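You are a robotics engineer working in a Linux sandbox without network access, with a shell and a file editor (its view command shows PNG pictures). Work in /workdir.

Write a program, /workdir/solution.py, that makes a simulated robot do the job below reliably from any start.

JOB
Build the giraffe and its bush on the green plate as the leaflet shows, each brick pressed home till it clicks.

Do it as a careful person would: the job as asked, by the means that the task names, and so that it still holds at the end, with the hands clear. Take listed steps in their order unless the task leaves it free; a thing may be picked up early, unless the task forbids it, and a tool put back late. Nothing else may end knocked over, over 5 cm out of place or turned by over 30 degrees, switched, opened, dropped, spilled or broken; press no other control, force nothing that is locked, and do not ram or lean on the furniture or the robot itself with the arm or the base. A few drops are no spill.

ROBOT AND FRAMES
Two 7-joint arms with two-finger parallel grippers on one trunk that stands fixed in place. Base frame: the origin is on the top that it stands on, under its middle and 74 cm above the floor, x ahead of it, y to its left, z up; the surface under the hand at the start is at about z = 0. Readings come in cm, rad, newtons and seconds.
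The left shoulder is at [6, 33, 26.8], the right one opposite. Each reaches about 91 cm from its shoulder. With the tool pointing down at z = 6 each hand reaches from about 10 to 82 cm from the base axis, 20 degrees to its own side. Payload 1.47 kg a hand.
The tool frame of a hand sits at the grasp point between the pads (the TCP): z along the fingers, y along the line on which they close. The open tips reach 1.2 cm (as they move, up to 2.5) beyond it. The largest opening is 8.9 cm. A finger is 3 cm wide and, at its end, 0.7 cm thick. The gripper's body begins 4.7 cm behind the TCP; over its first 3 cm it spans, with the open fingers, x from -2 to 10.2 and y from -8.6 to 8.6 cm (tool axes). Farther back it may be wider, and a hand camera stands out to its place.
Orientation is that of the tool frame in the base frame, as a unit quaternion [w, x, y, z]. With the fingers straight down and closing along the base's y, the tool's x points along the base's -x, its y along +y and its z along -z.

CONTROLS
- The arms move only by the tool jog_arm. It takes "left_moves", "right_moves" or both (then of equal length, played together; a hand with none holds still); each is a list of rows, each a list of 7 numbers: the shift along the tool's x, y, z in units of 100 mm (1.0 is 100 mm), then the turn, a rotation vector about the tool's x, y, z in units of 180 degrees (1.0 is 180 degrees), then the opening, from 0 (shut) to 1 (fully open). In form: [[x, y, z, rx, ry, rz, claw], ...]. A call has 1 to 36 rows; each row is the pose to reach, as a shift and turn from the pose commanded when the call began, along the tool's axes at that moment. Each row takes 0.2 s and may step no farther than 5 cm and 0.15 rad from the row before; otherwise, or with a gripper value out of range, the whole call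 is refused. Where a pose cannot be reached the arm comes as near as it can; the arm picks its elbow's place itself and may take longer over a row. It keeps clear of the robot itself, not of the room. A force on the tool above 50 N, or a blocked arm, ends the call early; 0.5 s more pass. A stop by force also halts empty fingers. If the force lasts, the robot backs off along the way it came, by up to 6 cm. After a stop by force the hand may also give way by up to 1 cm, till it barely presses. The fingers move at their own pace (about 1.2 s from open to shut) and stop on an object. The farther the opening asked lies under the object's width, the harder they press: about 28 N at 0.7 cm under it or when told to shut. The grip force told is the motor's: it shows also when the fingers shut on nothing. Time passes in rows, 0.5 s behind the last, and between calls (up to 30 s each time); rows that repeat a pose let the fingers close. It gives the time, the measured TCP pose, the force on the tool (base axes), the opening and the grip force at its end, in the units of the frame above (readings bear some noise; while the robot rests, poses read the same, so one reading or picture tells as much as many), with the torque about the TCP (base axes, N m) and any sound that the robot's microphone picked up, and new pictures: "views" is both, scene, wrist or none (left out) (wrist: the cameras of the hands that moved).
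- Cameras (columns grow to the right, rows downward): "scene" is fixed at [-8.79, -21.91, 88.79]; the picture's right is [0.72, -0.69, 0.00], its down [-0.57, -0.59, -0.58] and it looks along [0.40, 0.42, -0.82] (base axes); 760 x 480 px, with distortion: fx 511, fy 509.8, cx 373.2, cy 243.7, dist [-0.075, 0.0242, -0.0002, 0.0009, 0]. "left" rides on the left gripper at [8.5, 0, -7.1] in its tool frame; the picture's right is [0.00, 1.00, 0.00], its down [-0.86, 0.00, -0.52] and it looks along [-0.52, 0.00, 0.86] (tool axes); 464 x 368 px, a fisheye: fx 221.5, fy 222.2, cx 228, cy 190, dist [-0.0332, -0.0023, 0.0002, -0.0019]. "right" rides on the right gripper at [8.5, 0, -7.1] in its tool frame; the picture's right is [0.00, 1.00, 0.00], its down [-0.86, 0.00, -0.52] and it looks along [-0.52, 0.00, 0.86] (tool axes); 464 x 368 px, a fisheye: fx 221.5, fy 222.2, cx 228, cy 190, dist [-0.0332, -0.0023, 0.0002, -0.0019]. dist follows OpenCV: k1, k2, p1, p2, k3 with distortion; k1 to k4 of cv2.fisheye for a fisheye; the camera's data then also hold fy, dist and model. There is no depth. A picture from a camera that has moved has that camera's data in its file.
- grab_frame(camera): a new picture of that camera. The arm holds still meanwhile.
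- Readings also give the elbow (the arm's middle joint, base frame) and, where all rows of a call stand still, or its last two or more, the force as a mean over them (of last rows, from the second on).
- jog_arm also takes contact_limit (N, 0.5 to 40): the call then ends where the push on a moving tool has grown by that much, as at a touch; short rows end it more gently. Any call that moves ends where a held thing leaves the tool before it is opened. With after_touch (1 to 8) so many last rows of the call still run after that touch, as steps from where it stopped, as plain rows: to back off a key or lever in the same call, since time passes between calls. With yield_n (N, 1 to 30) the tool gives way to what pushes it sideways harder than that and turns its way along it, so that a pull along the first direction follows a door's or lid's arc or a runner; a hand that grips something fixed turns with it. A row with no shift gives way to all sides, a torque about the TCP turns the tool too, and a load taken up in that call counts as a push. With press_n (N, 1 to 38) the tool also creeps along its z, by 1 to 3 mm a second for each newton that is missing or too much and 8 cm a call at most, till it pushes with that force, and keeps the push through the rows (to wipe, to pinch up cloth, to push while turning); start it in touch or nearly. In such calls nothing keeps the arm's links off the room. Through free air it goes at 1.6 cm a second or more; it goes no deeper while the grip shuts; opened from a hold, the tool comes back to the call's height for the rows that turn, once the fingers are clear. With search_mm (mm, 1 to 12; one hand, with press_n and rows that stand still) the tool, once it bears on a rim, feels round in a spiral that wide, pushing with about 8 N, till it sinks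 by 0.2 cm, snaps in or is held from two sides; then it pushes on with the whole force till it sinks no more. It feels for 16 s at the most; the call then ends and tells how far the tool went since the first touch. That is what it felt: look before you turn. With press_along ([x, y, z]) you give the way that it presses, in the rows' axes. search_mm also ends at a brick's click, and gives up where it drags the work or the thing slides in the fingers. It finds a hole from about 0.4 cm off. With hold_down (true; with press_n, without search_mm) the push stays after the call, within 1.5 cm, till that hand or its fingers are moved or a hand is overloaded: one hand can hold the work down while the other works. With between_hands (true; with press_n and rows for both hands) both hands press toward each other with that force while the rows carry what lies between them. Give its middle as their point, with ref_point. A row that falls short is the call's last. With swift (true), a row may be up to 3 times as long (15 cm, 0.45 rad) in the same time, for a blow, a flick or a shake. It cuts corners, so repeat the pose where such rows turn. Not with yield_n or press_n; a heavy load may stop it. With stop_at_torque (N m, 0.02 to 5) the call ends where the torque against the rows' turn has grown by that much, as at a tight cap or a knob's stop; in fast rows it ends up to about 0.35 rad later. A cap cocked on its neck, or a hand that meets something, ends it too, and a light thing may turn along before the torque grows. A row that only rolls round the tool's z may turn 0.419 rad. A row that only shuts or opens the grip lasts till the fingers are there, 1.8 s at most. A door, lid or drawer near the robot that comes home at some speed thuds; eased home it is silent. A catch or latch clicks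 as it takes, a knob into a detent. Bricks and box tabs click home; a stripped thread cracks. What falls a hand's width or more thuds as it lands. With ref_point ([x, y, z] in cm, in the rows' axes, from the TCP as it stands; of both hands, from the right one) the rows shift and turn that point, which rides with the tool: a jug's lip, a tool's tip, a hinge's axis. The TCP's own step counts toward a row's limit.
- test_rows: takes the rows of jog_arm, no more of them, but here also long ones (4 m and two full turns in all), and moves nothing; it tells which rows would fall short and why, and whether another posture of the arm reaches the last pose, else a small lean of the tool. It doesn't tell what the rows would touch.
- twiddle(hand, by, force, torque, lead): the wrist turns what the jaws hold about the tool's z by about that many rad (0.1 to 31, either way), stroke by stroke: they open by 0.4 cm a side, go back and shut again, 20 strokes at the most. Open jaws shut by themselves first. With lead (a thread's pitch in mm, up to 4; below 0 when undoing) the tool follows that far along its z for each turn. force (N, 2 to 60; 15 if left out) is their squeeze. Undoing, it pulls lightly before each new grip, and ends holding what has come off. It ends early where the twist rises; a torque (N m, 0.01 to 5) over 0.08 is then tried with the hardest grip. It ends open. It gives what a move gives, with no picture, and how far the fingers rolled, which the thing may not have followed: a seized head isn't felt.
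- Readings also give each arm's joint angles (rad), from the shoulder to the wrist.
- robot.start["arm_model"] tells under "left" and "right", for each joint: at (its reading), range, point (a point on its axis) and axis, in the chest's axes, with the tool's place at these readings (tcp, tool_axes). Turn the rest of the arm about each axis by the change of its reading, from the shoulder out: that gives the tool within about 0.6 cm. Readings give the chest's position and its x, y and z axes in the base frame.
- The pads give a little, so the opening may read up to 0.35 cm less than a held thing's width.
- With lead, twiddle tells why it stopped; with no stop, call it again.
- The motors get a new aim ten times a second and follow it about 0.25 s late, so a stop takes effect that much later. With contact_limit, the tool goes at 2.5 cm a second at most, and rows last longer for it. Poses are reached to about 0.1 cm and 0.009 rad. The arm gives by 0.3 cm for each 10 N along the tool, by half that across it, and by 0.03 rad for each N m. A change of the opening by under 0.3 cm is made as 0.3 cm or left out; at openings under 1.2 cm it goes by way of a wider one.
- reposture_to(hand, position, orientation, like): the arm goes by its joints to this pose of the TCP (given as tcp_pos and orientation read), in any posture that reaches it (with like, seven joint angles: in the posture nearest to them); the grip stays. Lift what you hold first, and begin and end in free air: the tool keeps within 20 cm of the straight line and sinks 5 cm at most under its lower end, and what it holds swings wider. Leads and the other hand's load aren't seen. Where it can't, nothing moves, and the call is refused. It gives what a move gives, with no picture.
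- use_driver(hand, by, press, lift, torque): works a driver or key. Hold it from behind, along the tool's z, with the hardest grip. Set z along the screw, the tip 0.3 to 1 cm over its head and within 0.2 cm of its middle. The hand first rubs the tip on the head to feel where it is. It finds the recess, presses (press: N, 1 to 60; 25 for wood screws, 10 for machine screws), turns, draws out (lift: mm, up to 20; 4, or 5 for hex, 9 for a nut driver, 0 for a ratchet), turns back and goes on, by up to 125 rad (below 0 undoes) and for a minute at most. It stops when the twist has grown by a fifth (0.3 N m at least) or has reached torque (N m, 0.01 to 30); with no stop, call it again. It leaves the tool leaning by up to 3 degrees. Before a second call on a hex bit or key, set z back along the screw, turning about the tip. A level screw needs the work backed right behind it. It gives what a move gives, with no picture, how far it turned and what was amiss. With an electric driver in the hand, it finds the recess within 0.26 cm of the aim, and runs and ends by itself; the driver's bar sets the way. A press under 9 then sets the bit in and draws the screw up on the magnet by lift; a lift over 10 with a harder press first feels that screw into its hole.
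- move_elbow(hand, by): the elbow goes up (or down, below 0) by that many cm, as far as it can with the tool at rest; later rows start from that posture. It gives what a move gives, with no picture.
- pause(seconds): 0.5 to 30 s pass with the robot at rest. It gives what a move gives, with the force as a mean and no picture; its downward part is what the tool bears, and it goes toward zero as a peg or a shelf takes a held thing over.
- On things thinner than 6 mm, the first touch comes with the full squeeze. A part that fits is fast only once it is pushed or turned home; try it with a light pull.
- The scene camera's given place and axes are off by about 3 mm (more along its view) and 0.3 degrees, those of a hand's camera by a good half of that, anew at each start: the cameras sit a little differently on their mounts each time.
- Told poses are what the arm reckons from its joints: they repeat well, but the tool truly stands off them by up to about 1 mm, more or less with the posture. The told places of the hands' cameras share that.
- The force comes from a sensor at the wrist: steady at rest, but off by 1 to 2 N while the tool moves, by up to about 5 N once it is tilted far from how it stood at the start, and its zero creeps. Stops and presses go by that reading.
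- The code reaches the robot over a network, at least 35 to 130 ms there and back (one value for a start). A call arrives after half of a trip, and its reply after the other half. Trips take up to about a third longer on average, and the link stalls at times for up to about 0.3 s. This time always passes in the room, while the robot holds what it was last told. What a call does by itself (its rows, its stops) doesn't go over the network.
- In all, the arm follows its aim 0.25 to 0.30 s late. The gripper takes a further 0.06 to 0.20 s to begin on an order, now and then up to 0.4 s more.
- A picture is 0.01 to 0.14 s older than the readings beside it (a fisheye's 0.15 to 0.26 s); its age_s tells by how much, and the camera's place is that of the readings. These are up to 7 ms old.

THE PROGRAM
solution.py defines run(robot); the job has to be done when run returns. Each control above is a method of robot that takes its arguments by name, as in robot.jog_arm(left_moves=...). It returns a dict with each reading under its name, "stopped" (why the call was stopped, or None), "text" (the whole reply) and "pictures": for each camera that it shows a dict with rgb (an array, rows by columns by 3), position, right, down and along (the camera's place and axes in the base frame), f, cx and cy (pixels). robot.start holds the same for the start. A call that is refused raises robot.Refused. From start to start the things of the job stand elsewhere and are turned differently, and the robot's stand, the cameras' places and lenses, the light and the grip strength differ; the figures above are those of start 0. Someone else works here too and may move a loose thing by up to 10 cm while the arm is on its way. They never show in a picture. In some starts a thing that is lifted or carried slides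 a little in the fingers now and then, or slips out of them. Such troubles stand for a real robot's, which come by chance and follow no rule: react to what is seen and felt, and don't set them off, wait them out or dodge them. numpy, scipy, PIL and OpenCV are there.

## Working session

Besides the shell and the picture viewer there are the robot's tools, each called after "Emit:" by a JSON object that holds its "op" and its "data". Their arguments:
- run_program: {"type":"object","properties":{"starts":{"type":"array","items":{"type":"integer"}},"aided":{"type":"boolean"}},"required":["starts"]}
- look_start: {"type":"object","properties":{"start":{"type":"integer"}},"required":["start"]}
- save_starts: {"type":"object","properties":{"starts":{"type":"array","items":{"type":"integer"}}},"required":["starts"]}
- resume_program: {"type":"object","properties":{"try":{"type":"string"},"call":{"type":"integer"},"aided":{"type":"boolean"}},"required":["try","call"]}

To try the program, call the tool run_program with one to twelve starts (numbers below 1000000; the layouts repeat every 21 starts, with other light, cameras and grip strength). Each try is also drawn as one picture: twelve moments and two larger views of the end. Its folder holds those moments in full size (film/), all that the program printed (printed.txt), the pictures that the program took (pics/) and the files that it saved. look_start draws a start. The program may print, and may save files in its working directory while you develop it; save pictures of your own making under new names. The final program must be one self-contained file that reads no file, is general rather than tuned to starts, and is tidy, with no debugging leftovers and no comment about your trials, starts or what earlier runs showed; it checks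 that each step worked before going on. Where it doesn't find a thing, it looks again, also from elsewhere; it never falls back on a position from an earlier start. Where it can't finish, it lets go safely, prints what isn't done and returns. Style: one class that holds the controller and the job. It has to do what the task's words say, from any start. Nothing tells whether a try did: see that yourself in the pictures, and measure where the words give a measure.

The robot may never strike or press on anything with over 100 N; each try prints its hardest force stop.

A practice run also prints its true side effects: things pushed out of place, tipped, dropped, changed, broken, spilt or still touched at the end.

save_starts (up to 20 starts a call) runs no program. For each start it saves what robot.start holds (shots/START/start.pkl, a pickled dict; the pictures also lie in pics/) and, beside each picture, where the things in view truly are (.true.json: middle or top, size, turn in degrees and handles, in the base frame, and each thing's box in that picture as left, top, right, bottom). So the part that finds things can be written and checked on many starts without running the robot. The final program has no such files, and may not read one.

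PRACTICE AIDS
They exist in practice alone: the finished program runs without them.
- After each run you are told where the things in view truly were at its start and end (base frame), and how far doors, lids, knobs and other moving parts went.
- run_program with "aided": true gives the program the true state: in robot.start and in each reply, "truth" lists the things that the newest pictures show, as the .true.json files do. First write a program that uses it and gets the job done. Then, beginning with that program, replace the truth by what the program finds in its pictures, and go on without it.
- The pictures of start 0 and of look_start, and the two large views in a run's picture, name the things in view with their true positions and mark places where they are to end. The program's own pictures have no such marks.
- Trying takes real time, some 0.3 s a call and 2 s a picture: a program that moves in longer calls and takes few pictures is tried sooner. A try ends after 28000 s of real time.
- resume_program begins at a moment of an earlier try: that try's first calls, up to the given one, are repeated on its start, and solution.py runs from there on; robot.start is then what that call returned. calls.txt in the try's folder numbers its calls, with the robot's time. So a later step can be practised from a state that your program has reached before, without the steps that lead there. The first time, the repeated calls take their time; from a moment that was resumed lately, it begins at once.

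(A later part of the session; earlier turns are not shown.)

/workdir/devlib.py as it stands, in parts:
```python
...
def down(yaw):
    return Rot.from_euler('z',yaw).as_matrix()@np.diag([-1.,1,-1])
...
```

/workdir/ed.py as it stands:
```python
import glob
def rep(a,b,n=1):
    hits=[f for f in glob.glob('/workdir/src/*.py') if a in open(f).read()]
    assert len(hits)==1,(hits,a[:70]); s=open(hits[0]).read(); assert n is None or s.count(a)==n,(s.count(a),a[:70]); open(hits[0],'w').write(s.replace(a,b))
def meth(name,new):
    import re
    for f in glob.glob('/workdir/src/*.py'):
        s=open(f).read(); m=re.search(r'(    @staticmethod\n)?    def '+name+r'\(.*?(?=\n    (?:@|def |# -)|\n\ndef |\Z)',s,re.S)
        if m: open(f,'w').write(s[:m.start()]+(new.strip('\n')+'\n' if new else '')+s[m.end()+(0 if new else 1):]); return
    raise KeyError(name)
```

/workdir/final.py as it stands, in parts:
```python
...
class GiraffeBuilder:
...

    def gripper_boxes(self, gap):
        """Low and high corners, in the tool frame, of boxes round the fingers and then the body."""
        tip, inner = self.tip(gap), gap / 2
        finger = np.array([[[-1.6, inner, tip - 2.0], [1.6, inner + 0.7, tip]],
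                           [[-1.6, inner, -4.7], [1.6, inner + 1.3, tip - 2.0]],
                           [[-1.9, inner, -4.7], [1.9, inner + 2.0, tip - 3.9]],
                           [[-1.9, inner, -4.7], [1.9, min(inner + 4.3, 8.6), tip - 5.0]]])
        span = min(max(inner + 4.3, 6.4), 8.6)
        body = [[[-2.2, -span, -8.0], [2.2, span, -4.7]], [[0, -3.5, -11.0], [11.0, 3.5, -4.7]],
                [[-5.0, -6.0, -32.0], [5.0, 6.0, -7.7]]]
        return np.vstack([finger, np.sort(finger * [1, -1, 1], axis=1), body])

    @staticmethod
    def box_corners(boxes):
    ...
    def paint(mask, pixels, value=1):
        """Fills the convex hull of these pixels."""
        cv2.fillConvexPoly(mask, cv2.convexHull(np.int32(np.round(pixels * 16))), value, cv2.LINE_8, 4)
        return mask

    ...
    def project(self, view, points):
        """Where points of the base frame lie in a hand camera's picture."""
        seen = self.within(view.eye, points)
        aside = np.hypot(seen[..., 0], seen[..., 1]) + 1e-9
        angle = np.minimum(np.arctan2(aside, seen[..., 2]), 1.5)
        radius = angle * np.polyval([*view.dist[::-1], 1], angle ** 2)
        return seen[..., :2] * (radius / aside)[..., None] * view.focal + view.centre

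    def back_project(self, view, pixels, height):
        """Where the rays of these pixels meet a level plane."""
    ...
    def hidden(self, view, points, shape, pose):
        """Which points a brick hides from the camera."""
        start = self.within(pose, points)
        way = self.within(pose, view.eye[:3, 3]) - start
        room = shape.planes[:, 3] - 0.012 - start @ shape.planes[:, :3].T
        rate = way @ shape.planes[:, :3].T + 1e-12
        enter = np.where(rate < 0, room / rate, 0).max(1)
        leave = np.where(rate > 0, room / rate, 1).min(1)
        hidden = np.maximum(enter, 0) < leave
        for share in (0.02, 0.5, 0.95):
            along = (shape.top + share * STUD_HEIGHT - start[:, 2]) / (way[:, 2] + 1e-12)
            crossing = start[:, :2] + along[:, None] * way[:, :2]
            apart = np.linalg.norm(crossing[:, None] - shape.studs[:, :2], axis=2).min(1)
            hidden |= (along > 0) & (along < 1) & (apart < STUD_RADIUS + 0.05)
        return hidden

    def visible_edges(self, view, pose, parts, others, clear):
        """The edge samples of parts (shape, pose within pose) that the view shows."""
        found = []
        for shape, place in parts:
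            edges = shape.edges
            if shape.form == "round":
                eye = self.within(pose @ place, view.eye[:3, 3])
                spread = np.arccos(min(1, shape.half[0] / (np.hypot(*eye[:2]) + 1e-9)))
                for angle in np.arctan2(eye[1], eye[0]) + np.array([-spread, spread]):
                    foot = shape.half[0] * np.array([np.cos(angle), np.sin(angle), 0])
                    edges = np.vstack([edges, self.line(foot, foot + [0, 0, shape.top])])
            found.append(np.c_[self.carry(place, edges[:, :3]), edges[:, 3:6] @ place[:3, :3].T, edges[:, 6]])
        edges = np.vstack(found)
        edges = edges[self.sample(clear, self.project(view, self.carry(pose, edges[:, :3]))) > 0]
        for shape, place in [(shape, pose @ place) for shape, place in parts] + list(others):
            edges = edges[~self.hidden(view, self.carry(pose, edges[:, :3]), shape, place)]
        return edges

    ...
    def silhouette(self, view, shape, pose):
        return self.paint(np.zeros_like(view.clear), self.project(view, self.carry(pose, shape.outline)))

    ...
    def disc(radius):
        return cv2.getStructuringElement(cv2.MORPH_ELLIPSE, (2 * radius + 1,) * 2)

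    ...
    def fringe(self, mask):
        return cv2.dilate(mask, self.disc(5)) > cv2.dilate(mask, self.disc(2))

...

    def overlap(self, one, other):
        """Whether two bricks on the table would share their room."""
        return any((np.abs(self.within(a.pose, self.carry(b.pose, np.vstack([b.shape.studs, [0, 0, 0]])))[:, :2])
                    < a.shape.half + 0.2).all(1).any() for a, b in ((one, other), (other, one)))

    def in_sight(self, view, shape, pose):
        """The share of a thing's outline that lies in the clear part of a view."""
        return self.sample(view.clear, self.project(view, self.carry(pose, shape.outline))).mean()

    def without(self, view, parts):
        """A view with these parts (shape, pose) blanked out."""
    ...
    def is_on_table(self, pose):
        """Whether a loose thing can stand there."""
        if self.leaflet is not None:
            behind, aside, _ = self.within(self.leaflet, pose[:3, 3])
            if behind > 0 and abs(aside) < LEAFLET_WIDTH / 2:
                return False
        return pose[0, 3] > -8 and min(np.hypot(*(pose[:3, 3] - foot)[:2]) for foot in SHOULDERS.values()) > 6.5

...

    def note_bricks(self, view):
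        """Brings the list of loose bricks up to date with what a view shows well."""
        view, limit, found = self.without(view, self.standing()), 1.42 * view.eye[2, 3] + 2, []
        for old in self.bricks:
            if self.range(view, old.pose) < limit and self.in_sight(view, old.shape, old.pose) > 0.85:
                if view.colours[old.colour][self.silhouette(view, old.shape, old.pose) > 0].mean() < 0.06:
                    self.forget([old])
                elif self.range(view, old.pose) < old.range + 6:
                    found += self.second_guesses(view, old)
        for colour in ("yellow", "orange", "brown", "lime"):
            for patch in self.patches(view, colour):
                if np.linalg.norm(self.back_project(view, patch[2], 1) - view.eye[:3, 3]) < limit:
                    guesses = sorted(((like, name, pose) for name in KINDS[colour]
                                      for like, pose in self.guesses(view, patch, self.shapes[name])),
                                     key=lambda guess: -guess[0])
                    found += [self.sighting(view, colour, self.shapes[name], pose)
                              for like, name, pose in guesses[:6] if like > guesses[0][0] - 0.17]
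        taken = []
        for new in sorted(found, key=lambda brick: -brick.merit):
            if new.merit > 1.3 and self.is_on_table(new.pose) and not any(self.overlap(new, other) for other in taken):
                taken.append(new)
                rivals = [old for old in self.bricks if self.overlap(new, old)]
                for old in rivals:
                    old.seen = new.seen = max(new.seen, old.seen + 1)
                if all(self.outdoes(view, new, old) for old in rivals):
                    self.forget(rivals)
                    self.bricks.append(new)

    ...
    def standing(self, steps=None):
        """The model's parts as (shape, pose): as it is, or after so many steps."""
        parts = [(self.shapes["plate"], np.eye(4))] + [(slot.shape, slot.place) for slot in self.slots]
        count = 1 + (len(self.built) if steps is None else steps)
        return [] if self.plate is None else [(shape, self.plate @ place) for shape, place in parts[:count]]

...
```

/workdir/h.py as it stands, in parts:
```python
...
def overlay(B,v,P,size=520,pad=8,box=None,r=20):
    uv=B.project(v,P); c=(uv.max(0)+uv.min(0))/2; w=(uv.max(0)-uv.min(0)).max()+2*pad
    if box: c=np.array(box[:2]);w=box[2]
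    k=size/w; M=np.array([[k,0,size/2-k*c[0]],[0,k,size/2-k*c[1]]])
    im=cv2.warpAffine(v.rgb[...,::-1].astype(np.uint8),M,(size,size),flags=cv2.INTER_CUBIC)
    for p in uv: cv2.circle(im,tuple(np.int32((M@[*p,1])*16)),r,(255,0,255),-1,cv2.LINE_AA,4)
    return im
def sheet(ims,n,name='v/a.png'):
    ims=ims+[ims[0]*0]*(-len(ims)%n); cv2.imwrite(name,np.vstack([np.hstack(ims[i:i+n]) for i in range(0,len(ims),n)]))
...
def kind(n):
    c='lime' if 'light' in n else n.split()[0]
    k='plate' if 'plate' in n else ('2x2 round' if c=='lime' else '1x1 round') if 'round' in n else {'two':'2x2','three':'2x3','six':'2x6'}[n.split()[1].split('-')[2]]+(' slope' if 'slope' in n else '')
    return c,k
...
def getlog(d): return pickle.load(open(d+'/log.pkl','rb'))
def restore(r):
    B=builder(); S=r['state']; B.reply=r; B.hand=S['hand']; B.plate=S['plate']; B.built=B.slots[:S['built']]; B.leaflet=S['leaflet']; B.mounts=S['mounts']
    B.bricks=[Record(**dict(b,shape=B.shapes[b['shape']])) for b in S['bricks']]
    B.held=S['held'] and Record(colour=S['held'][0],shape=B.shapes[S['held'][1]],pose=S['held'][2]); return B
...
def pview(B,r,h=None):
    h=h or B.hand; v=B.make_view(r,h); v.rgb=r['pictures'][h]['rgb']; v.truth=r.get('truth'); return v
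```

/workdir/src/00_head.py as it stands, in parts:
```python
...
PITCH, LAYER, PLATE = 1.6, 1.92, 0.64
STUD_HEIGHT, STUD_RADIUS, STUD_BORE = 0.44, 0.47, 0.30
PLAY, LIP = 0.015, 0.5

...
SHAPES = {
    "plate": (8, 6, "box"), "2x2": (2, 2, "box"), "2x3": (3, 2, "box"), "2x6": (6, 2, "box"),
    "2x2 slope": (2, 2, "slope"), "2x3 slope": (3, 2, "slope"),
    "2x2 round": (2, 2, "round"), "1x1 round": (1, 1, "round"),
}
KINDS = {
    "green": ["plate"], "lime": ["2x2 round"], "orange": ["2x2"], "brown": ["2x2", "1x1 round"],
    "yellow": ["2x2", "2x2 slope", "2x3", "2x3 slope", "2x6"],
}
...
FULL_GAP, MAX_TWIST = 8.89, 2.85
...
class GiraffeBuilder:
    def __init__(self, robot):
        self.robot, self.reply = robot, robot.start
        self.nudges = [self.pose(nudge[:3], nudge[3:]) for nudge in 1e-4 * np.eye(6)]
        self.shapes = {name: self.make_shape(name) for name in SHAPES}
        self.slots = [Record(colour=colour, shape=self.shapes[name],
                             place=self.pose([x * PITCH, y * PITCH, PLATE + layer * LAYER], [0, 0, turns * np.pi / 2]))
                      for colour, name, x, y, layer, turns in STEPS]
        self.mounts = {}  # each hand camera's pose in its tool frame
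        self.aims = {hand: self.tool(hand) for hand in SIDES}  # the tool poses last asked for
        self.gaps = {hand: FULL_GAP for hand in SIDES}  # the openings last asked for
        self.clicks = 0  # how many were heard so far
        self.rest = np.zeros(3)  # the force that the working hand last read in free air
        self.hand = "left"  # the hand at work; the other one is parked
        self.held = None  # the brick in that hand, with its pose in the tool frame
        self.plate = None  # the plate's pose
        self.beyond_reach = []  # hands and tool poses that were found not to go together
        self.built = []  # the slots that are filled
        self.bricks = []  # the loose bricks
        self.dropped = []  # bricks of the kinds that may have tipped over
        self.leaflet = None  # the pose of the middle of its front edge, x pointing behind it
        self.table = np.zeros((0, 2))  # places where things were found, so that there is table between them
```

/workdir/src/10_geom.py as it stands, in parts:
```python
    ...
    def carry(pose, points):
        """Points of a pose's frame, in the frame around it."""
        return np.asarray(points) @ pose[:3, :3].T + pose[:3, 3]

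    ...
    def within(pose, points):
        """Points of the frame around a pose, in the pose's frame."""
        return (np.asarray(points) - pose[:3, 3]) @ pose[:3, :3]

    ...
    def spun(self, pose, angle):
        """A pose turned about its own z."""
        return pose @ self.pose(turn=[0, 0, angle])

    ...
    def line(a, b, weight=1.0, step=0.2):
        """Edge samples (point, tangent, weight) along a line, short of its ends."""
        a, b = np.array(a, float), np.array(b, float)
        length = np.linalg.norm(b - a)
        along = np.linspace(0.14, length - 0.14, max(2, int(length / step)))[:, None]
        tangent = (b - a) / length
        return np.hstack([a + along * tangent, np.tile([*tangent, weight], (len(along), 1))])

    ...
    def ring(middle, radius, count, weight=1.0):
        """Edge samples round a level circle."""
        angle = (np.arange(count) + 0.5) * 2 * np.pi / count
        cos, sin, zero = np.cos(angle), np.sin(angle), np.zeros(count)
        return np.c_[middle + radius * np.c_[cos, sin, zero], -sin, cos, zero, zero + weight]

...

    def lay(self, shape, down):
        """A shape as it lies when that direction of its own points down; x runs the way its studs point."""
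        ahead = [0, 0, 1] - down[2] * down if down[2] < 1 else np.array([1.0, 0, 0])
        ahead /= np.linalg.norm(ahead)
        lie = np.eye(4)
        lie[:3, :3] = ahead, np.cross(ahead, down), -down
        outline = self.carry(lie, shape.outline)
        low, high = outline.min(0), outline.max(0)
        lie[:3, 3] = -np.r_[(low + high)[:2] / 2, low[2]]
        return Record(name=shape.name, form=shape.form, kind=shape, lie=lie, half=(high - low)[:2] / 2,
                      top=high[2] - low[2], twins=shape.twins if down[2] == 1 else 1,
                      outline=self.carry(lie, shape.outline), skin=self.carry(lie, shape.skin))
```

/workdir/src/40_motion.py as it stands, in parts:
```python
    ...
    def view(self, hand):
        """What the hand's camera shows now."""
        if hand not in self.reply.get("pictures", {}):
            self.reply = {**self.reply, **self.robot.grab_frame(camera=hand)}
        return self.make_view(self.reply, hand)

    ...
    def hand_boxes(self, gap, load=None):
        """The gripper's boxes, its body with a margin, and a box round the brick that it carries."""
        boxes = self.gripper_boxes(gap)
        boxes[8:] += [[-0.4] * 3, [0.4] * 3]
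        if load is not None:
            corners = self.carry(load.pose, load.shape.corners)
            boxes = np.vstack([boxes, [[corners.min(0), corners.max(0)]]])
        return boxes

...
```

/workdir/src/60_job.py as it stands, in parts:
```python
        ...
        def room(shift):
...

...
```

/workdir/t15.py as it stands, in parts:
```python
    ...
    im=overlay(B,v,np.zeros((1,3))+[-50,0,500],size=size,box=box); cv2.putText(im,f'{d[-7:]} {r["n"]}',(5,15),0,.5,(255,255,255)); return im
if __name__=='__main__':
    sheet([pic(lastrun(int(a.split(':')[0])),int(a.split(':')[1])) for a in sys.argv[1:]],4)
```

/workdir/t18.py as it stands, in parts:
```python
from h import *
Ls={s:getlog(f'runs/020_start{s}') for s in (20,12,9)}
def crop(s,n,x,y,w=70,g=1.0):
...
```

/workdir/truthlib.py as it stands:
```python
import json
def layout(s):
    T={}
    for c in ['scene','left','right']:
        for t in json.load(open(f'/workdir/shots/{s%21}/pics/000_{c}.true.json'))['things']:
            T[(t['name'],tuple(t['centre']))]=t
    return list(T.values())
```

View /workdir/v/a.png

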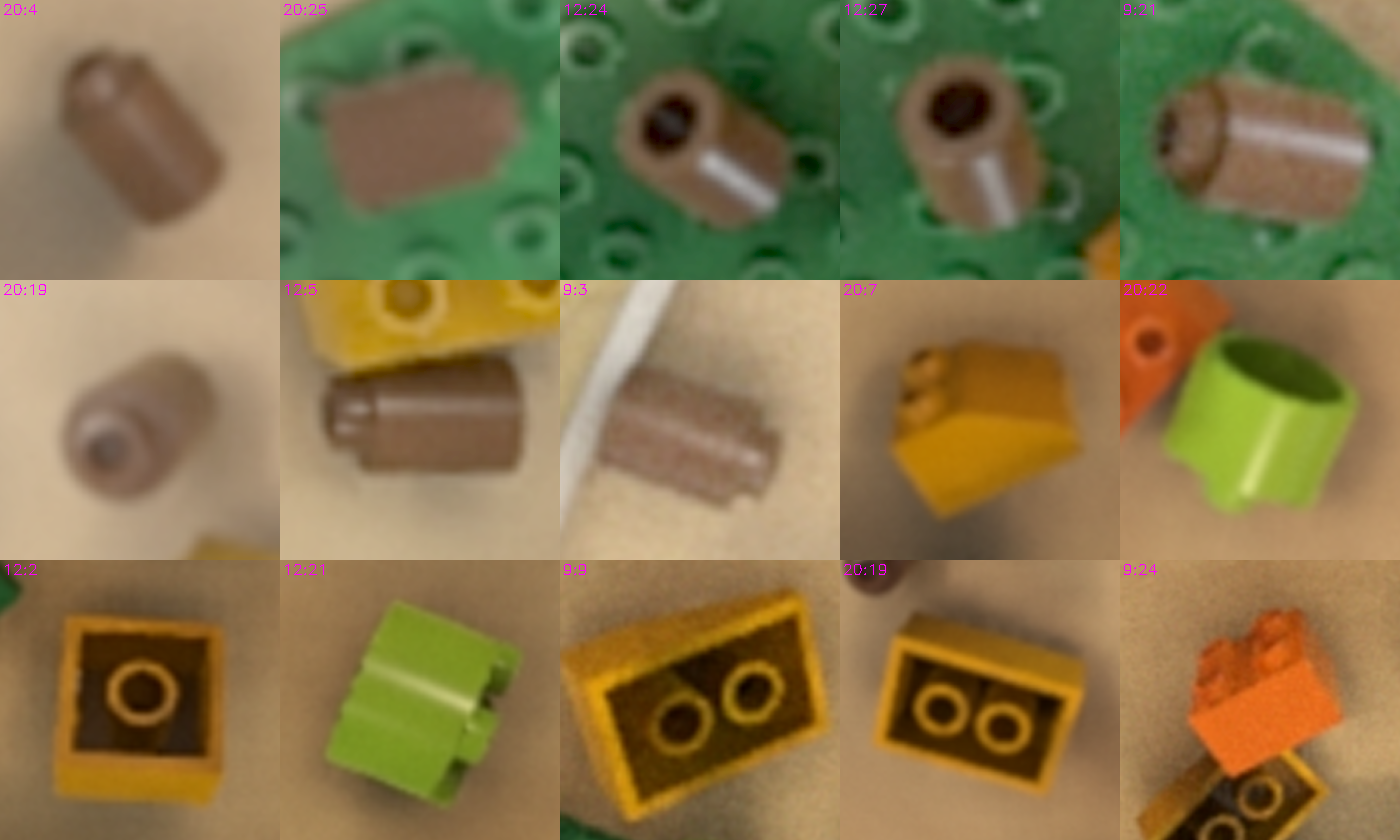

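```bash
cd /workdir; rm -rf src_v3; cp -r src src_v3; cat > /tmp/p.py <<'E'
import sys; sys.path.insert(0,'/workdir')
from ed import *
rep('PLAY, LIP = 0.015, 0.5','PLAY, LIP, WALL = 0.015, 0.5, 0.28')
meth('make_shape','''
    def cylinder(self, radius, top, weight=1.0):
        """The edges, corners and bounding planes of an upright cylinder."""
        edges = np.vstack([self.ring([0, 0, z], radius, int(30.7 * radius), weight) for z in (0, top)])
        planes = [[*normal, radius] for normal in self.ring([0, 0, 0], 1, 32)[:, :3]] + [[0, 0, 1, top], [0, 0, -1, 0]]
        return Record(form="round", half=np.array([radius] * 2), top=top, studs=np.zeros((0, 3)), edges=edges,
                      corners=edges[:, :3], planes=np.array(planes), hollow=self.ring([0, 0, 0], radius - WALL, 24))

    def prism(self, x, y, top, form):
        """The same for a plain or a sloped block."""
        profile = [(-x, 0), (x, 0), (x, top), (-x, top)]
        if form == "slope":
            profile[2:3] = [(x, LIP), (PITCH - PLAY - x, top)]
        edges, planes = [], [[0, 1, 0, y], [0, -1, 0, y]]
        for (ax, az), (bx, bz) in zip(profile, profile[1:] + profile[:1]):
            edges += [self.line((ax, side, az), (bx, side, bz)) for side in (-y, y)]
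            edges.append(self.line((ax, -y, az), (ax, y, az)))
            normal = np.array([bz - az, 0, ax - bx]) / np.hypot(bz - az, ax - bx)
            planes.append([*normal, normal @ (ax, 0, az)])
        inner = np.array([[1, 1, 0], [-1, 1, 0], [-1, -1, 0], [1, -1, 0]]) * [x - WALL, y - WALL, 0]
        return Record(form=form, half=np.array([x, y]), top=top, edges=np.vstack(edges), planes=np.array(planes),
                      corners=np.array([(px, side, pz) for px, pz in profile for side in (-y, y)]),
                      hollow=np.vstack([self.line(inner[i - 1], inner[i]) for i in range(4)]))

    def make_shape(self, name):
        """One kind of brick as it stands upright, with the ways in which it can lie after a fall."""
        long, wide, form = SHAPES[name]
        x, y = long * PITCH / 2 - PLAY, wide * PITCH / 2 - PLAY
        top = PLATE if name == "plate" else LAYER
        shape = self.cylinder(x, top) if form == "round" else self.prism(x, y, top, form)
        shape.name, shape.kind, shape.twins = name, shape, 1 if form == "slope" else 4 if long == wide else 2
        shape.studs = np.array([[(i - (long - 1) / 2) * PITCH, (j - (wide - 1) / 2) * PITCH, top + STUD_HEIGHT]
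                                for i in range(1 if form == "slope" else long) for j in range(wide)])
        rims = np.vstack([self.ring(stud, STUD_RADIUS, 10)[:, :3] for stud in shape.studs])
        waist = [self.ring([0, 0, share * top], x, 16)[:, :3] for share in (0.25, 0.5, 0.75) if form == "round"]
        shape.outline = np.vstack([shape.corners, rims])
        shape.skin = np.vstack([shape.corners, rims[::2], shape.edges[::2, :3], *waist])
        shape.edges = np.vstack([shape.edges] + [self.ring(stud, STUD_BORE, 10, 0.3) for stud in shape.studs])
        shape.ups = np.array([[0.0, 0, 1]])
        downs = [(0, 0, -1), (0, 0, 1), (1, 0, 0)] + [(0, 1, 0)] * (long > wide) + [(1, 1, 0)] * (name == "2x2 round")
        if form == "slope":
            downs[1:] = (-1, 0, 0), (0, 1, 0), (0, -1, 0), (top + STUD_HEIGHT - LIP, 0, x - shape.studs[0, 0] - STUD_RADIUS)
        shape.fallen = [self.lay(shape, np.array(down) / np.linalg.norm(down)) for down in downs]
        return shape
''')
meth('lay','''
    def lay(self, shape, down):
        """A shape as it lies when that direction of its own points down; x runs the way its studs point.

        Its ups are the directions of which one has to be turned upward next, to get it on its feet.
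        """
        on_side = abs(down[2]) < 1
        ahead = [0, 0, 1] - down[2] * down if on_side else np.array([1.0, 0, 0])
        ahead /= np.linalg.norm(ahead)
        lie = np.eye(4)
        lie[:3, :3] = ahead, np.cross(ahead, down), -down
        outline = self.carry(lie, shape.outline)
        low, high = outline.min(0), outline.max(0)
        lie[:3, 3] = -np.r_[(low + high)[:2] / 2, low[2]]
        ups = lie[None, :3, 2]
        if down[2] == 1 or (on_side and high[1] - low[1] > FULL_GAP):
            ups = np.array([[0, 1, 0], [0, -1, 0], [1, 0, 0], [-1, 0, 0]])
        body = Record(**{**vars(shape), "edges": np.vstack([shape.edges, shape.hollow]), "studs": np.zeros((0, 3))})
        stud = self.cylinder(STUD_RADIUS, STUD_HEIGHT, 0.4)
        return Record(name=shape.name, kind=shape, form="box" if on_side and shape.form == "round" else shape.form,
                      lie=lie, ups=ups, half=(high - low)[:2] / 2, top=high[2] - low[2], twins=1 if on_side else shape.twins,
                      parts=[(body, lie)] + [(stud, lie @ self.pose(top - [0, 0, STUD_HEIGHT])) for top in shape.studs],
                      **{key: self.carry(lie, getattr(shape, key)) for key in ("corners", "outline", "skin")})
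''')
meth('gripper_boxes','''
    def gripper_boxes(self, gap):
        """Low and high corners, in the tool frame, of boxes round the fingers and then the body."""
        tip, inner = self.tip(gap), gap / 2
        finger = np.array([[[-1.6, inner, tip - 2.0], [1.6, inner + 0.75, tip]],
                           [[-1.6, inner, -4.7], [1.6, inner + 1.35, tip - 0.45]],
                           [[-1.9, inner, -4.7], [1.9, inner + 2.0, tip - 3.9]],
                           [[-1.9, inner, -4.7], [1.9, min(inner + 4.3, 8.6), tip - 5.0]]])
        span = min(max(inner + 4.3, 6.4), 8.6)
        body = [[[-2.2, -span, -8.0], [2.2, span, -4.7]], [[0, -3.5, -11.0], [11.0, 3.5, -4.7]],
                [[-5.0, -6.0, -32.0], [5.0, 6.0, -7.7]]]
        return np.vstack([finger, np.sort(finger * [1, -1, 1], axis=1), body])
''')
rep("axis=2).min(1)\n            hidden |=","axis=2).min(1, initial=9)\n            hidden |=")
rep("self.line(foot, foot + [0, 0, shape.top])","self.line(foot, foot + [0, 0, shape.top], edges[0, 6])")
meth('patches','''
    def blobs(self, mask):
        """The hulls of the patches in a mask."""
        mask = cv2.morphologyEx(cv2.morphologyEx(mask, cv2.MORPH_CLOSE, self.disc(1)), cv2.MORPH_OPEN, self.disc(1))
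        hulls = map(self.hull, cv2.findContours(mask, cv2.RETR_EXTERNAL, cv2.CHAIN_APPROX_SIMPLE)[0])
        return [patch for patch in hulls if patch[1] >= 16]

    def patches(self, view, colour):
        """The hulls of the patches of one colour that have table around them."""
        for patch in self.blobs(view.colours[colour]):
            around = self.fringe(self.paint(np.zeros_like(view.clear), patch[0])) & (view.clear > 0)
            if view.colours["table"][around].sum() > 0.3 * around.sum():
                yield patch
''')
meth('guesses','''
    def guesses(self, view, patch, shape, floor=0.0):
        """Poses of a shape on a level floor whose silhouette is most like the patch, with the likeness."""
        hull, area, middle = patch
        height, found = floor + shape.top / 2, []
        place = self.back_project(view, middle, height)
        step = np.radians(3 if shape.half.max() > 4 else 7.5)
        for turn in [0] if shape.form == "round" else np.arange(0, 2 * np.pi / shape.twins - 0.01, step):
            pose = self.pose([*place[:2], floor], [0, 0, turn])
            outline, size, centre = self.hull(self.project(view, self.carry(pose, shape.outline)))
            pose[:3, 3] += place - self.back_project(view, centre, height)
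            shared = cv2.intersectConvexConvex(hull, np.float32(outline + (middle - centre)))[0]
            found.append((shared / (area + size - shared), pose))
        if shape is self.shapes["2x2 round"] and found[0][0] > 0.45:
            return [(found[0][0], self.spun(found[0][1], turn * np.pi / 10)) for turn in range(5)]
        return [guess for i, guess in enumerate(found)
                if guess[0] >= max(found[i - 1][0], found[(i + 1) % len(found)][0], 0.45)]
''')
meth('overlap','''
    def overlap(self, one, other):
        """Whether two loose bricks would share their room."""
        for a, b in ((one, other), (other, one)):
            core = np.vstack([b.shape.corners * [0.5, 0.5, 0], [0, 0, 0]]) + [0, 0, b.shape.top / 2]
            apart = np.abs(self.within(a.pose, self.carry(b.pose, core)) - [0, 0, a.shape.top / 2])
            if (apart < np.r_[a.shape.half + 0.2, a.shape.top / 2 + 0.4]).all(1).any():
                return True
        return False
''')
rep('''    def note_bricks(self, view):''','''    def floors(self, view, pixel):
        """The heights of the table and of those studs of the model on which a thing seen at this pixel may rest."""
        floors = {0.0}
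        for shape, pose in self.standing():
            height = pose[2, 3] + shape.top + STUD_HEIGHT
            place = self.back_project(view, pixel, height + 1.0)
            if np.linalg.norm(self.carry(pose, shape.studs) - place, axis=1).min() < 2.3:
                floors.add(round(height, 2))
        return floors

    def stray_sighting(self, view, colour, shape, guess, known, others):
        """A fallen brick fitted from a guess; known masks what other bricks of its colour account for."""
        spread = [0.7, 0.7, 0.25, 0.12, 0.12, 0.25]
        fit = self.fit(view, guess, lambda pose: self.visible_edges(view, pose, shape.parts, others, view.clear),
                       spread, (7, 4, 2.5, 1.5, 1.5))
        body, *studs = (self.paint(np.zeros_like(known), self.project(view, self.carry(fit.pose @ place, part.corners)))
                        for part, place in shape.parts)
        inside, own = body + sum(studs) > 0, view.colours[colour] > 0
        if fit.score < 0.3 or view.clear[inside].mean() < 0.7 or (own & (known == 0))[inside].mean() < 0.15:
            return None
        hollow, frame = np.zeros_like(known), fit.pose @ shape.lie
        if self.within(frame, view.eye[:3, 3])[2] < 0:
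            self.paint(hollow, self.project(view, self.carry(frame, shape.kind.hollow[:, :3])))
        light = view.smooth.max(2)
        dark = light < 0.55 * np.percentile(light[inside], 75)
        rim = cv2.dilate(np.uint8(inside), self.disc(4)) > cv2.dilate(np.uint8(inside), self.disc(1))
        tilt = np.arccos(min(1.0, fit.pose[2, 2]))
        merit = (fit.score + (own | (hollow > 0))[inside].mean() - (dark != (hollow > 0))[inside].mean()
                 - 1.5 * (own & (known == 0))[rim].mean() - 0.15 * tilt + 0.35)
        ray = fit.pose[:3, 3] - view.eye[:3, 3]
        lowest = self.carry(fit.pose, shape.outline)[:, 2].min()
        pose = self.pose(ray * (guess[2, 3] - lowest) / ray[2]) @ fit.pose
        return Record(colour=colour, shape=shape, pose=pose, merit=merit, seen=1, trusted=False,
                      range=self.range(view, pose), clock=view.clock, score=fit.score, tilt=tilt, lowest=lowest, floor=guess[2,3])

    def stray_sightings(self, view, colour, kinds, settled):
        """The best account of each patch of a colour that neither the model nor a settled brick explains."""
        others = self.standing() + [(brick.shape, brick.pose) for brick in settled]
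        colours = ["green"] * (self.plate is not None) + [thing.colour for thing in self.built + settled]
        known = np.zeros_like(view.clear)
        for (shape, pose), own in zip(others, colours):
            if own == colour:
                known |= cv2.dilate(self.silhouette(view, shape, pose), self.disc(2))
        shapes = [shape for name in KINDS[colour] for shape in self.shapes[name].fallen[:None if name in kinds else 1]]
        for patch in self.blobs(view.colours[colour] & (1 - known)):
            place = self.pose(self.back_project(view, patch[2], 1))
            if self.range(view, place) < 1.42 * view.eye[2, 3] + 6 and self.is_on_table(place):
                guesses = sorted(((like, shape, pose) for shape, floor in product(shapes, self.floors(view, patch[2]))
                                  for like, pose in self.guesses(view, patch, shape, floor)), key=lambda guess: -guess[0])
                near = [(shape, pose) for shape, pose in others if np.hypot(*(pose - place)[:2, 3]) < 12]
                found = (self.stray_sighting(view, colour, shape, pose, known, near)
                         for like, shape, pose in guesses[:20] if like > guesses[0][0] - 0.2)
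                yield sorted(filter(None, found), key=lambda brick: -brick.merit)

    def note_bricks(self, view):''')
E
python /tmp/p.py; cat > t19.py <<'E'
from h import *
import multiprocessing as mp
cv2.setNumThreads(1)
Ls={s:getlog(f'runs/020_start{s}') for s in (20,12,9)}
def job(a):
    s,n=a; r=Ls[s][n]; B=restore(r); v=pview(B,r); c,k,_=r['tag']; t0=time.time(); out=[]
    for F in B.stray_sightings(v,c,[n for n in KINDS[c]] if ALL else [k],[]):
        if not F or F[0].merit<1.1 or F[0].range>1.3*v.eye[2,3] or (F[0].shape is F[0].shape.kind.fallen[0] and F[0].tilt<.1 and F[0].floor==0 and F[0].merit>1.7 and not UP): continue
        b=F[0]; idx=lambda b:[x is b.shape for x in b.shape.kind.fallen].index(True)
        up=lambda b:(b.pose@b.shape.lie)[:3,2]
        o=next((x for x in F if up(x)@up(b)<0.8 or x.shape.kind is not b.shape.kind),None)
        E=B.visible_edges(v,b.pose,b.shape.parts,[],v.clear); im=overlay(B,v,B.carry(b.pose,E[:,:3]),175,8,r=12)
        for i,t in enumerate([f'{s}:{n} {b.shape.name} L{idx(b)} r{b.range:.0f}',f'm{b.merit:.2f} s{b.score:.2f} t{b.tilt:.2f}']): cv2.putText(im,t,(1,11+12*i),0,0.38,(255,255,255),1)
        cv2.putText(im,f'f{b.floor:.1f} z{b.lowest:.1f} '+(f'alt {o.merit:.2f} L{idx(o)}' if o else ''),(1,170),0,0.38,(255,255,255),1)
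        out.append(im)
    return out,time.time()-t0
ALL=0; UP=0
if __name__=='__main__':
    high=int(sys.argv[1])
    A=[(s,r['n']) for s in Ls for r in Ls[s] if isinstance(r['tag'][2],str)==high]
    with mp.Pool(2) as P: R=P.map(job,A)
    ims=[i for o,t in R for i in o]; print(len(ims),np.mean([t for o,t in R]),max(t for o,t in R))
    sheet(ims[:48],8); ims[48:] and sheet(ims[48:96],8,'v/b.png')
E
python t19.py 0
```

```text
37 0.4514992016333121 1.4409546852111816
```

View /workdir/v/a.png

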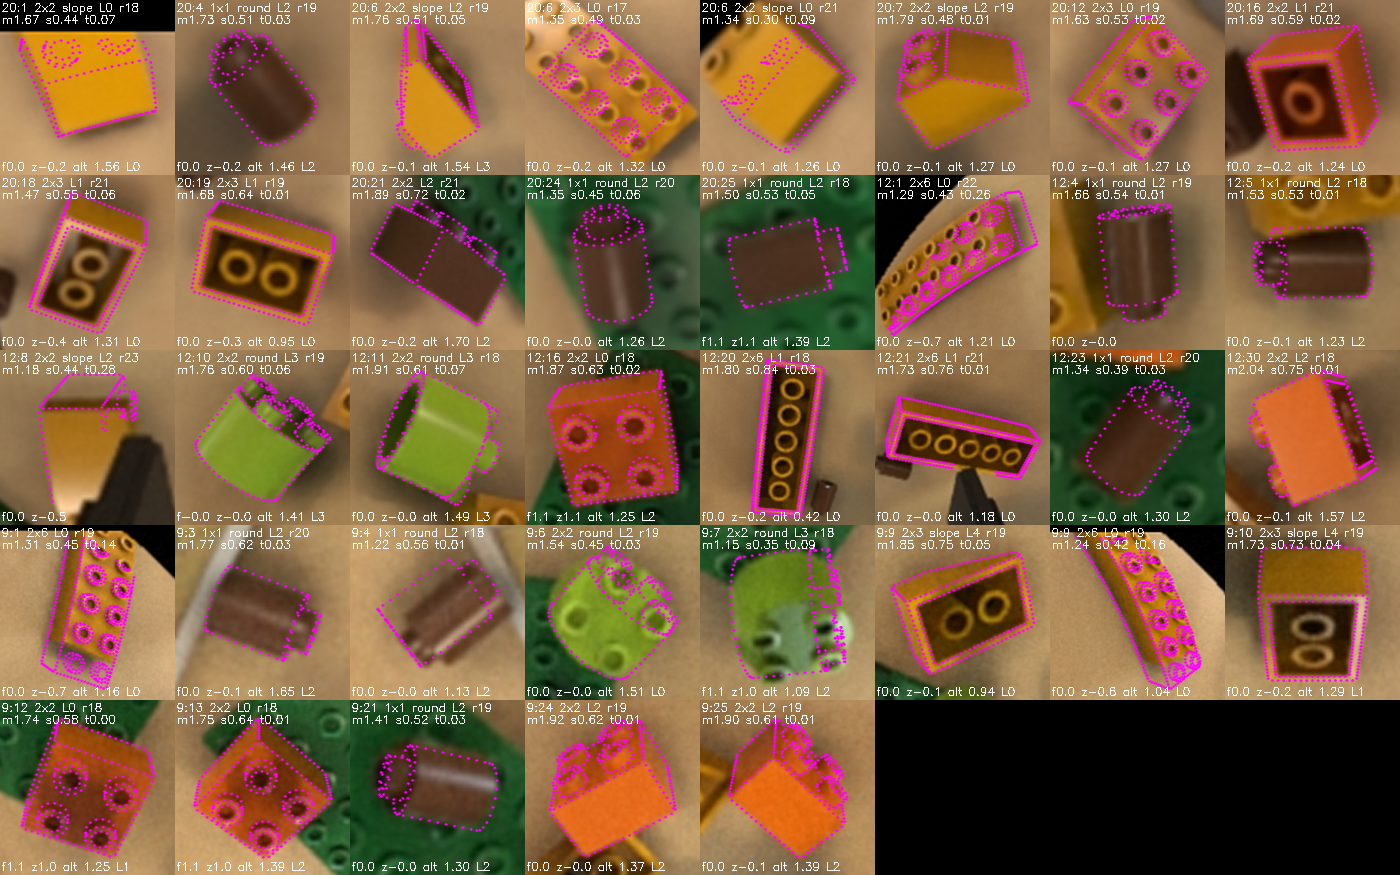

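```bash
cd /workdir; cat > /tmp/p.py <<'E'
import sys; sys.path.insert(0,'/workdir')
from ed import *
meth('floors','''
    def floors(self, view, pixel):
        """The heights of the table and of those studs of the model on which a thing seen at this pixel may rest."""
        floors = {0.0}
        for shape, pose in self.standing():
            height = pose[2, 3] + shape.top + STUD_HEIGHT
            place = self.within(pose, self.back_project(view, pixel, height + 1.0))
            outside = (np.abs(place[:2]) - shape.half).max()
            if outside < 0.8:
                floors.add(round(height, 2))
            if outside < -1.5:
                floors.discard(0.0)
        return floors
''')
meth('stray_sighting','''
    def stray_sighting(self, view, colour, shape, guess, floor, known, others):
        """A fallen brick fitted from a guess; known masks what other bricks of its colour account for."""
        fit = self.fit(view, guess, lambda pose: self.visible_edges(view, pose, shape.parts, others, view.clear),
                       [0.7, 0.7, 0.25, 0.12, 0.12, 0.25], (7, 4, 2.5, 1.5, 1.5))
        body, *studs = (self.paint(np.zeros_like(known), self.project(view, self.carry(fit.pose @ place, part.corners)))
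                        for part, place in shape.parts)
        inside, own = body + sum(studs) > 0, view.colours[colour] > 0
        rim = cv2.dilate(np.uint8(inside), self.disc(4)) > cv2.dilate(np.uint8(inside), self.disc(1))
        if fit.score < 0.3 or view.clear[rim].mean() < 0.8 or (own & (known == 0))[inside].mean() < 0.15:
            return None
        hollow, frame = np.zeros_like(known), fit.pose @ shape.lie
        if self.within(frame, view.eye[:3, 3])[2] < 0:
            self.paint(hollow, self.project(view, self.carry(frame, shape.kind.hollow[:, :3])))
        light = view.smooth.max(2)
        dark = light < 0.55 * np.percentile(light[inside], 75)
        tilt = np.arccos(min(1.0, fit.pose[2, 2]))
        merit = (0.35 + fit.score + (own | (hollow > 0))[inside].mean() - (dark != (hollow > 0))[inside].mean()
                 - (1.5 * (own & (known == 0)) + (view.clear == 0))[rim].mean() - 0.15 * tilt + 0.03 * shape.lie[2, 2])
        ray = fit.pose[:3, 3] - view.eye[:3, 3]
        lowest = self.carry(fit.pose, shape.outline)[:, 2].min()
        pose = self.pose(ray * (floor - lowest) / ray[2]) @ fit.pose
        return Record(colour=colour, shape=shape, pose=pose, merit=merit, seen=1, trusted=False,
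                      range=self.range(view, pose), clock=view.clock, score=fit.score, tilt=tilt, lowest=lowest, floor=floor)

    def tilted(self, shape, pose, turn):
        """A pose tilted about the shape's middle and raised so that it stays over its floor."""
        middle = self.pose([0, 0, shape.top / 2])
        tilted = pose @ middle @ self.pose(turn=turn) @ np.linalg.inv(middle)
        return self.pose([0, 0, 0.5 * (pose[2, 3] - self.carry(tilted, shape.outline)[:, 2].min())]) @ tilted
''')
meth('stray_sightings','''
    def stray_sightings(self, view, colour, kinds, settled):
        """The best account of each patch of a colour that neither the model nor a settled brick explains."""
        others = self.standing() + [(brick.shape, brick.pose) for brick in settled]
        colours = ["green"] * (self.plate is not None) + [thing.colour for thing in self.built + settled]
        known = np.zeros_like(view.clear)
        for (shape, pose), own in zip(others, colours):
            if own == colour:
                known |= cv2.dilate(self.silhouette(view, shape, pose), self.disc(2))
        shapes = [shape for name in KINDS[colour] for shape in self.shapes[name].fallen[:None if name in kinds else 1]]
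        for patch in self.blobs(view.colours[colour] & (1 - known)):
            place = self.pose(self.back_project(view, patch[2], 1))
            if self.range(view, place) < 1.42 * view.eye[2, 3] + 6 and self.is_on_table(place):
                guesses = sorted(((like, shape, pose) for shape, floor in product(shapes, self.floors(view, patch[2]))
                                  for like, pose in self.guesses(view, patch, shape, floor)), key=lambda guess: -guess[0])
                guesses = [(shape, pose) for like, shape, pose in guesses[:20] if like > guesses[0][0] - 0.2]
                near = [(shape, pose) for shape, pose in others if np.hypot(*(pose - place)[:2, 3]) < 12]
                found = []
                for turn in [(0, 0, 0), (0.4, 0, 0), (-0.4, 0, 0), (0, 0.4, 0), (0, -0.4, 0)]:
                    if not any(turn) or (found and max(brick.merit for brick in found) < 1.7 and found[0].range < 25):
                        found += filter(None, (self.stray_sighting(view, colour, shape, self.tilted(shape, pose, turn),
                                                                   pose[2, 3], known, near) for shape, pose in guesses))
                yield sorted(found, key=lambda brick: -brick.merit)
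''')
E
python /tmp/p.py; cat > t20.py <<'E'
from h import *
import multiprocessing as mp
cv2.setNumThreads(1)
Ls={s:getlog(f'runs/020_start{s}') for s in (20,12,9)}
def job(a):
    s,n,c,k=a; r=Ls[s][n]; B=restore(r); v=pview(B,r); t0=time.time(); out=[]
    for F in B.stray_sightings(v,c,[k],[]):
        if not F or F[0].range>1.4*v.eye[2,3]: continue
        b=F[0]; idx=lambda b:[x is b.shape for x in b.shape.kind.fallen].index(True)
        if b.shape.name!=k and b.merit>1.5: continue
        up=lambda b:(b.pose@b.shape.lie)[:3,2]
        o=next((x for x in F if up(x)@up(b)<0.7 or x.shape.kind is not b.shape.kind),None)
        E=B.visible_edges(v,b.pose,b.shape.parts,[],v.clear); im=overlay(B,v,B.carry(b.pose,E[:,:3]),175,8,r=12)
        for i,t in enumerate([f'{s}:{n} {b.shape.name} L{idx(b)} r{b.range:.0f}',f'm{b.merit:.2f} s{b.score:.2f} t{b.tilt:.2f}']): cv2.putText(im,t,(1,11+12*i),0,0.38,(255,255,255),1)
        cv2.putText(im,f'f{b.floor:.1f} z{b.lowest:.1f} '+(f'alt {o.merit:.2f} L{idx(o)}' if o else ''),(1,170),0,0.38,(255,255,255),1)
        out.append(im)
    return out,time.time()-t0
if __name__=='__main__':
    Y,H,LI='yellow',('brown','1x1 round'),('lime','2x2 round')
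    A=[(12,1,Y,'2x2'),(12,2,Y,'2x2'),(20,9,*LI),(20,10,*LI),(20,22,*LI),(20,19,*LI),(12,23,*H),(12,24,*H),(12,26,*H),(12,27,*H),(20,12,Y,'2x3 slope'),(20,13,Y,'2x3 slope'),(9,6,*LI),(9,7,*LI),(9,12,*LI),(9,21,*LI),(9,4,*H),(9,22,*H),(9,21,*H),(20,24,*H),(20,25,*H),(12,24,'orange','2x2'),(12,27,'orange','2x2'),(12,17,'orange','2x2'),(20,19,*H),(12,21,*H),(12,20,*H),(12,18,*H),(9,24,Y,'2x3 slope')]
    with mp.Pool(2) as P: R=P.map(job,A)
    ims=[i for o,t in R for i in o]; print(len(ims),np.mean([t for o,t in R]),max(t for o,t in R),[a for a,r in zip(A,R) if not r[0]])
    sheet(ims[:48],8)
E
python t20.py
```

```text
26 0.8709870371325262 2.3763272762298584 [(20, 9, 'lime', '2x2 round'), (20, 10, 'lime', '2x2 round'), (20, 13, 'yellow', '2x3 slope'), (9, 22, 'brown', '1x1 round'), (12, 18, 'brown', '1x1 round')]
```

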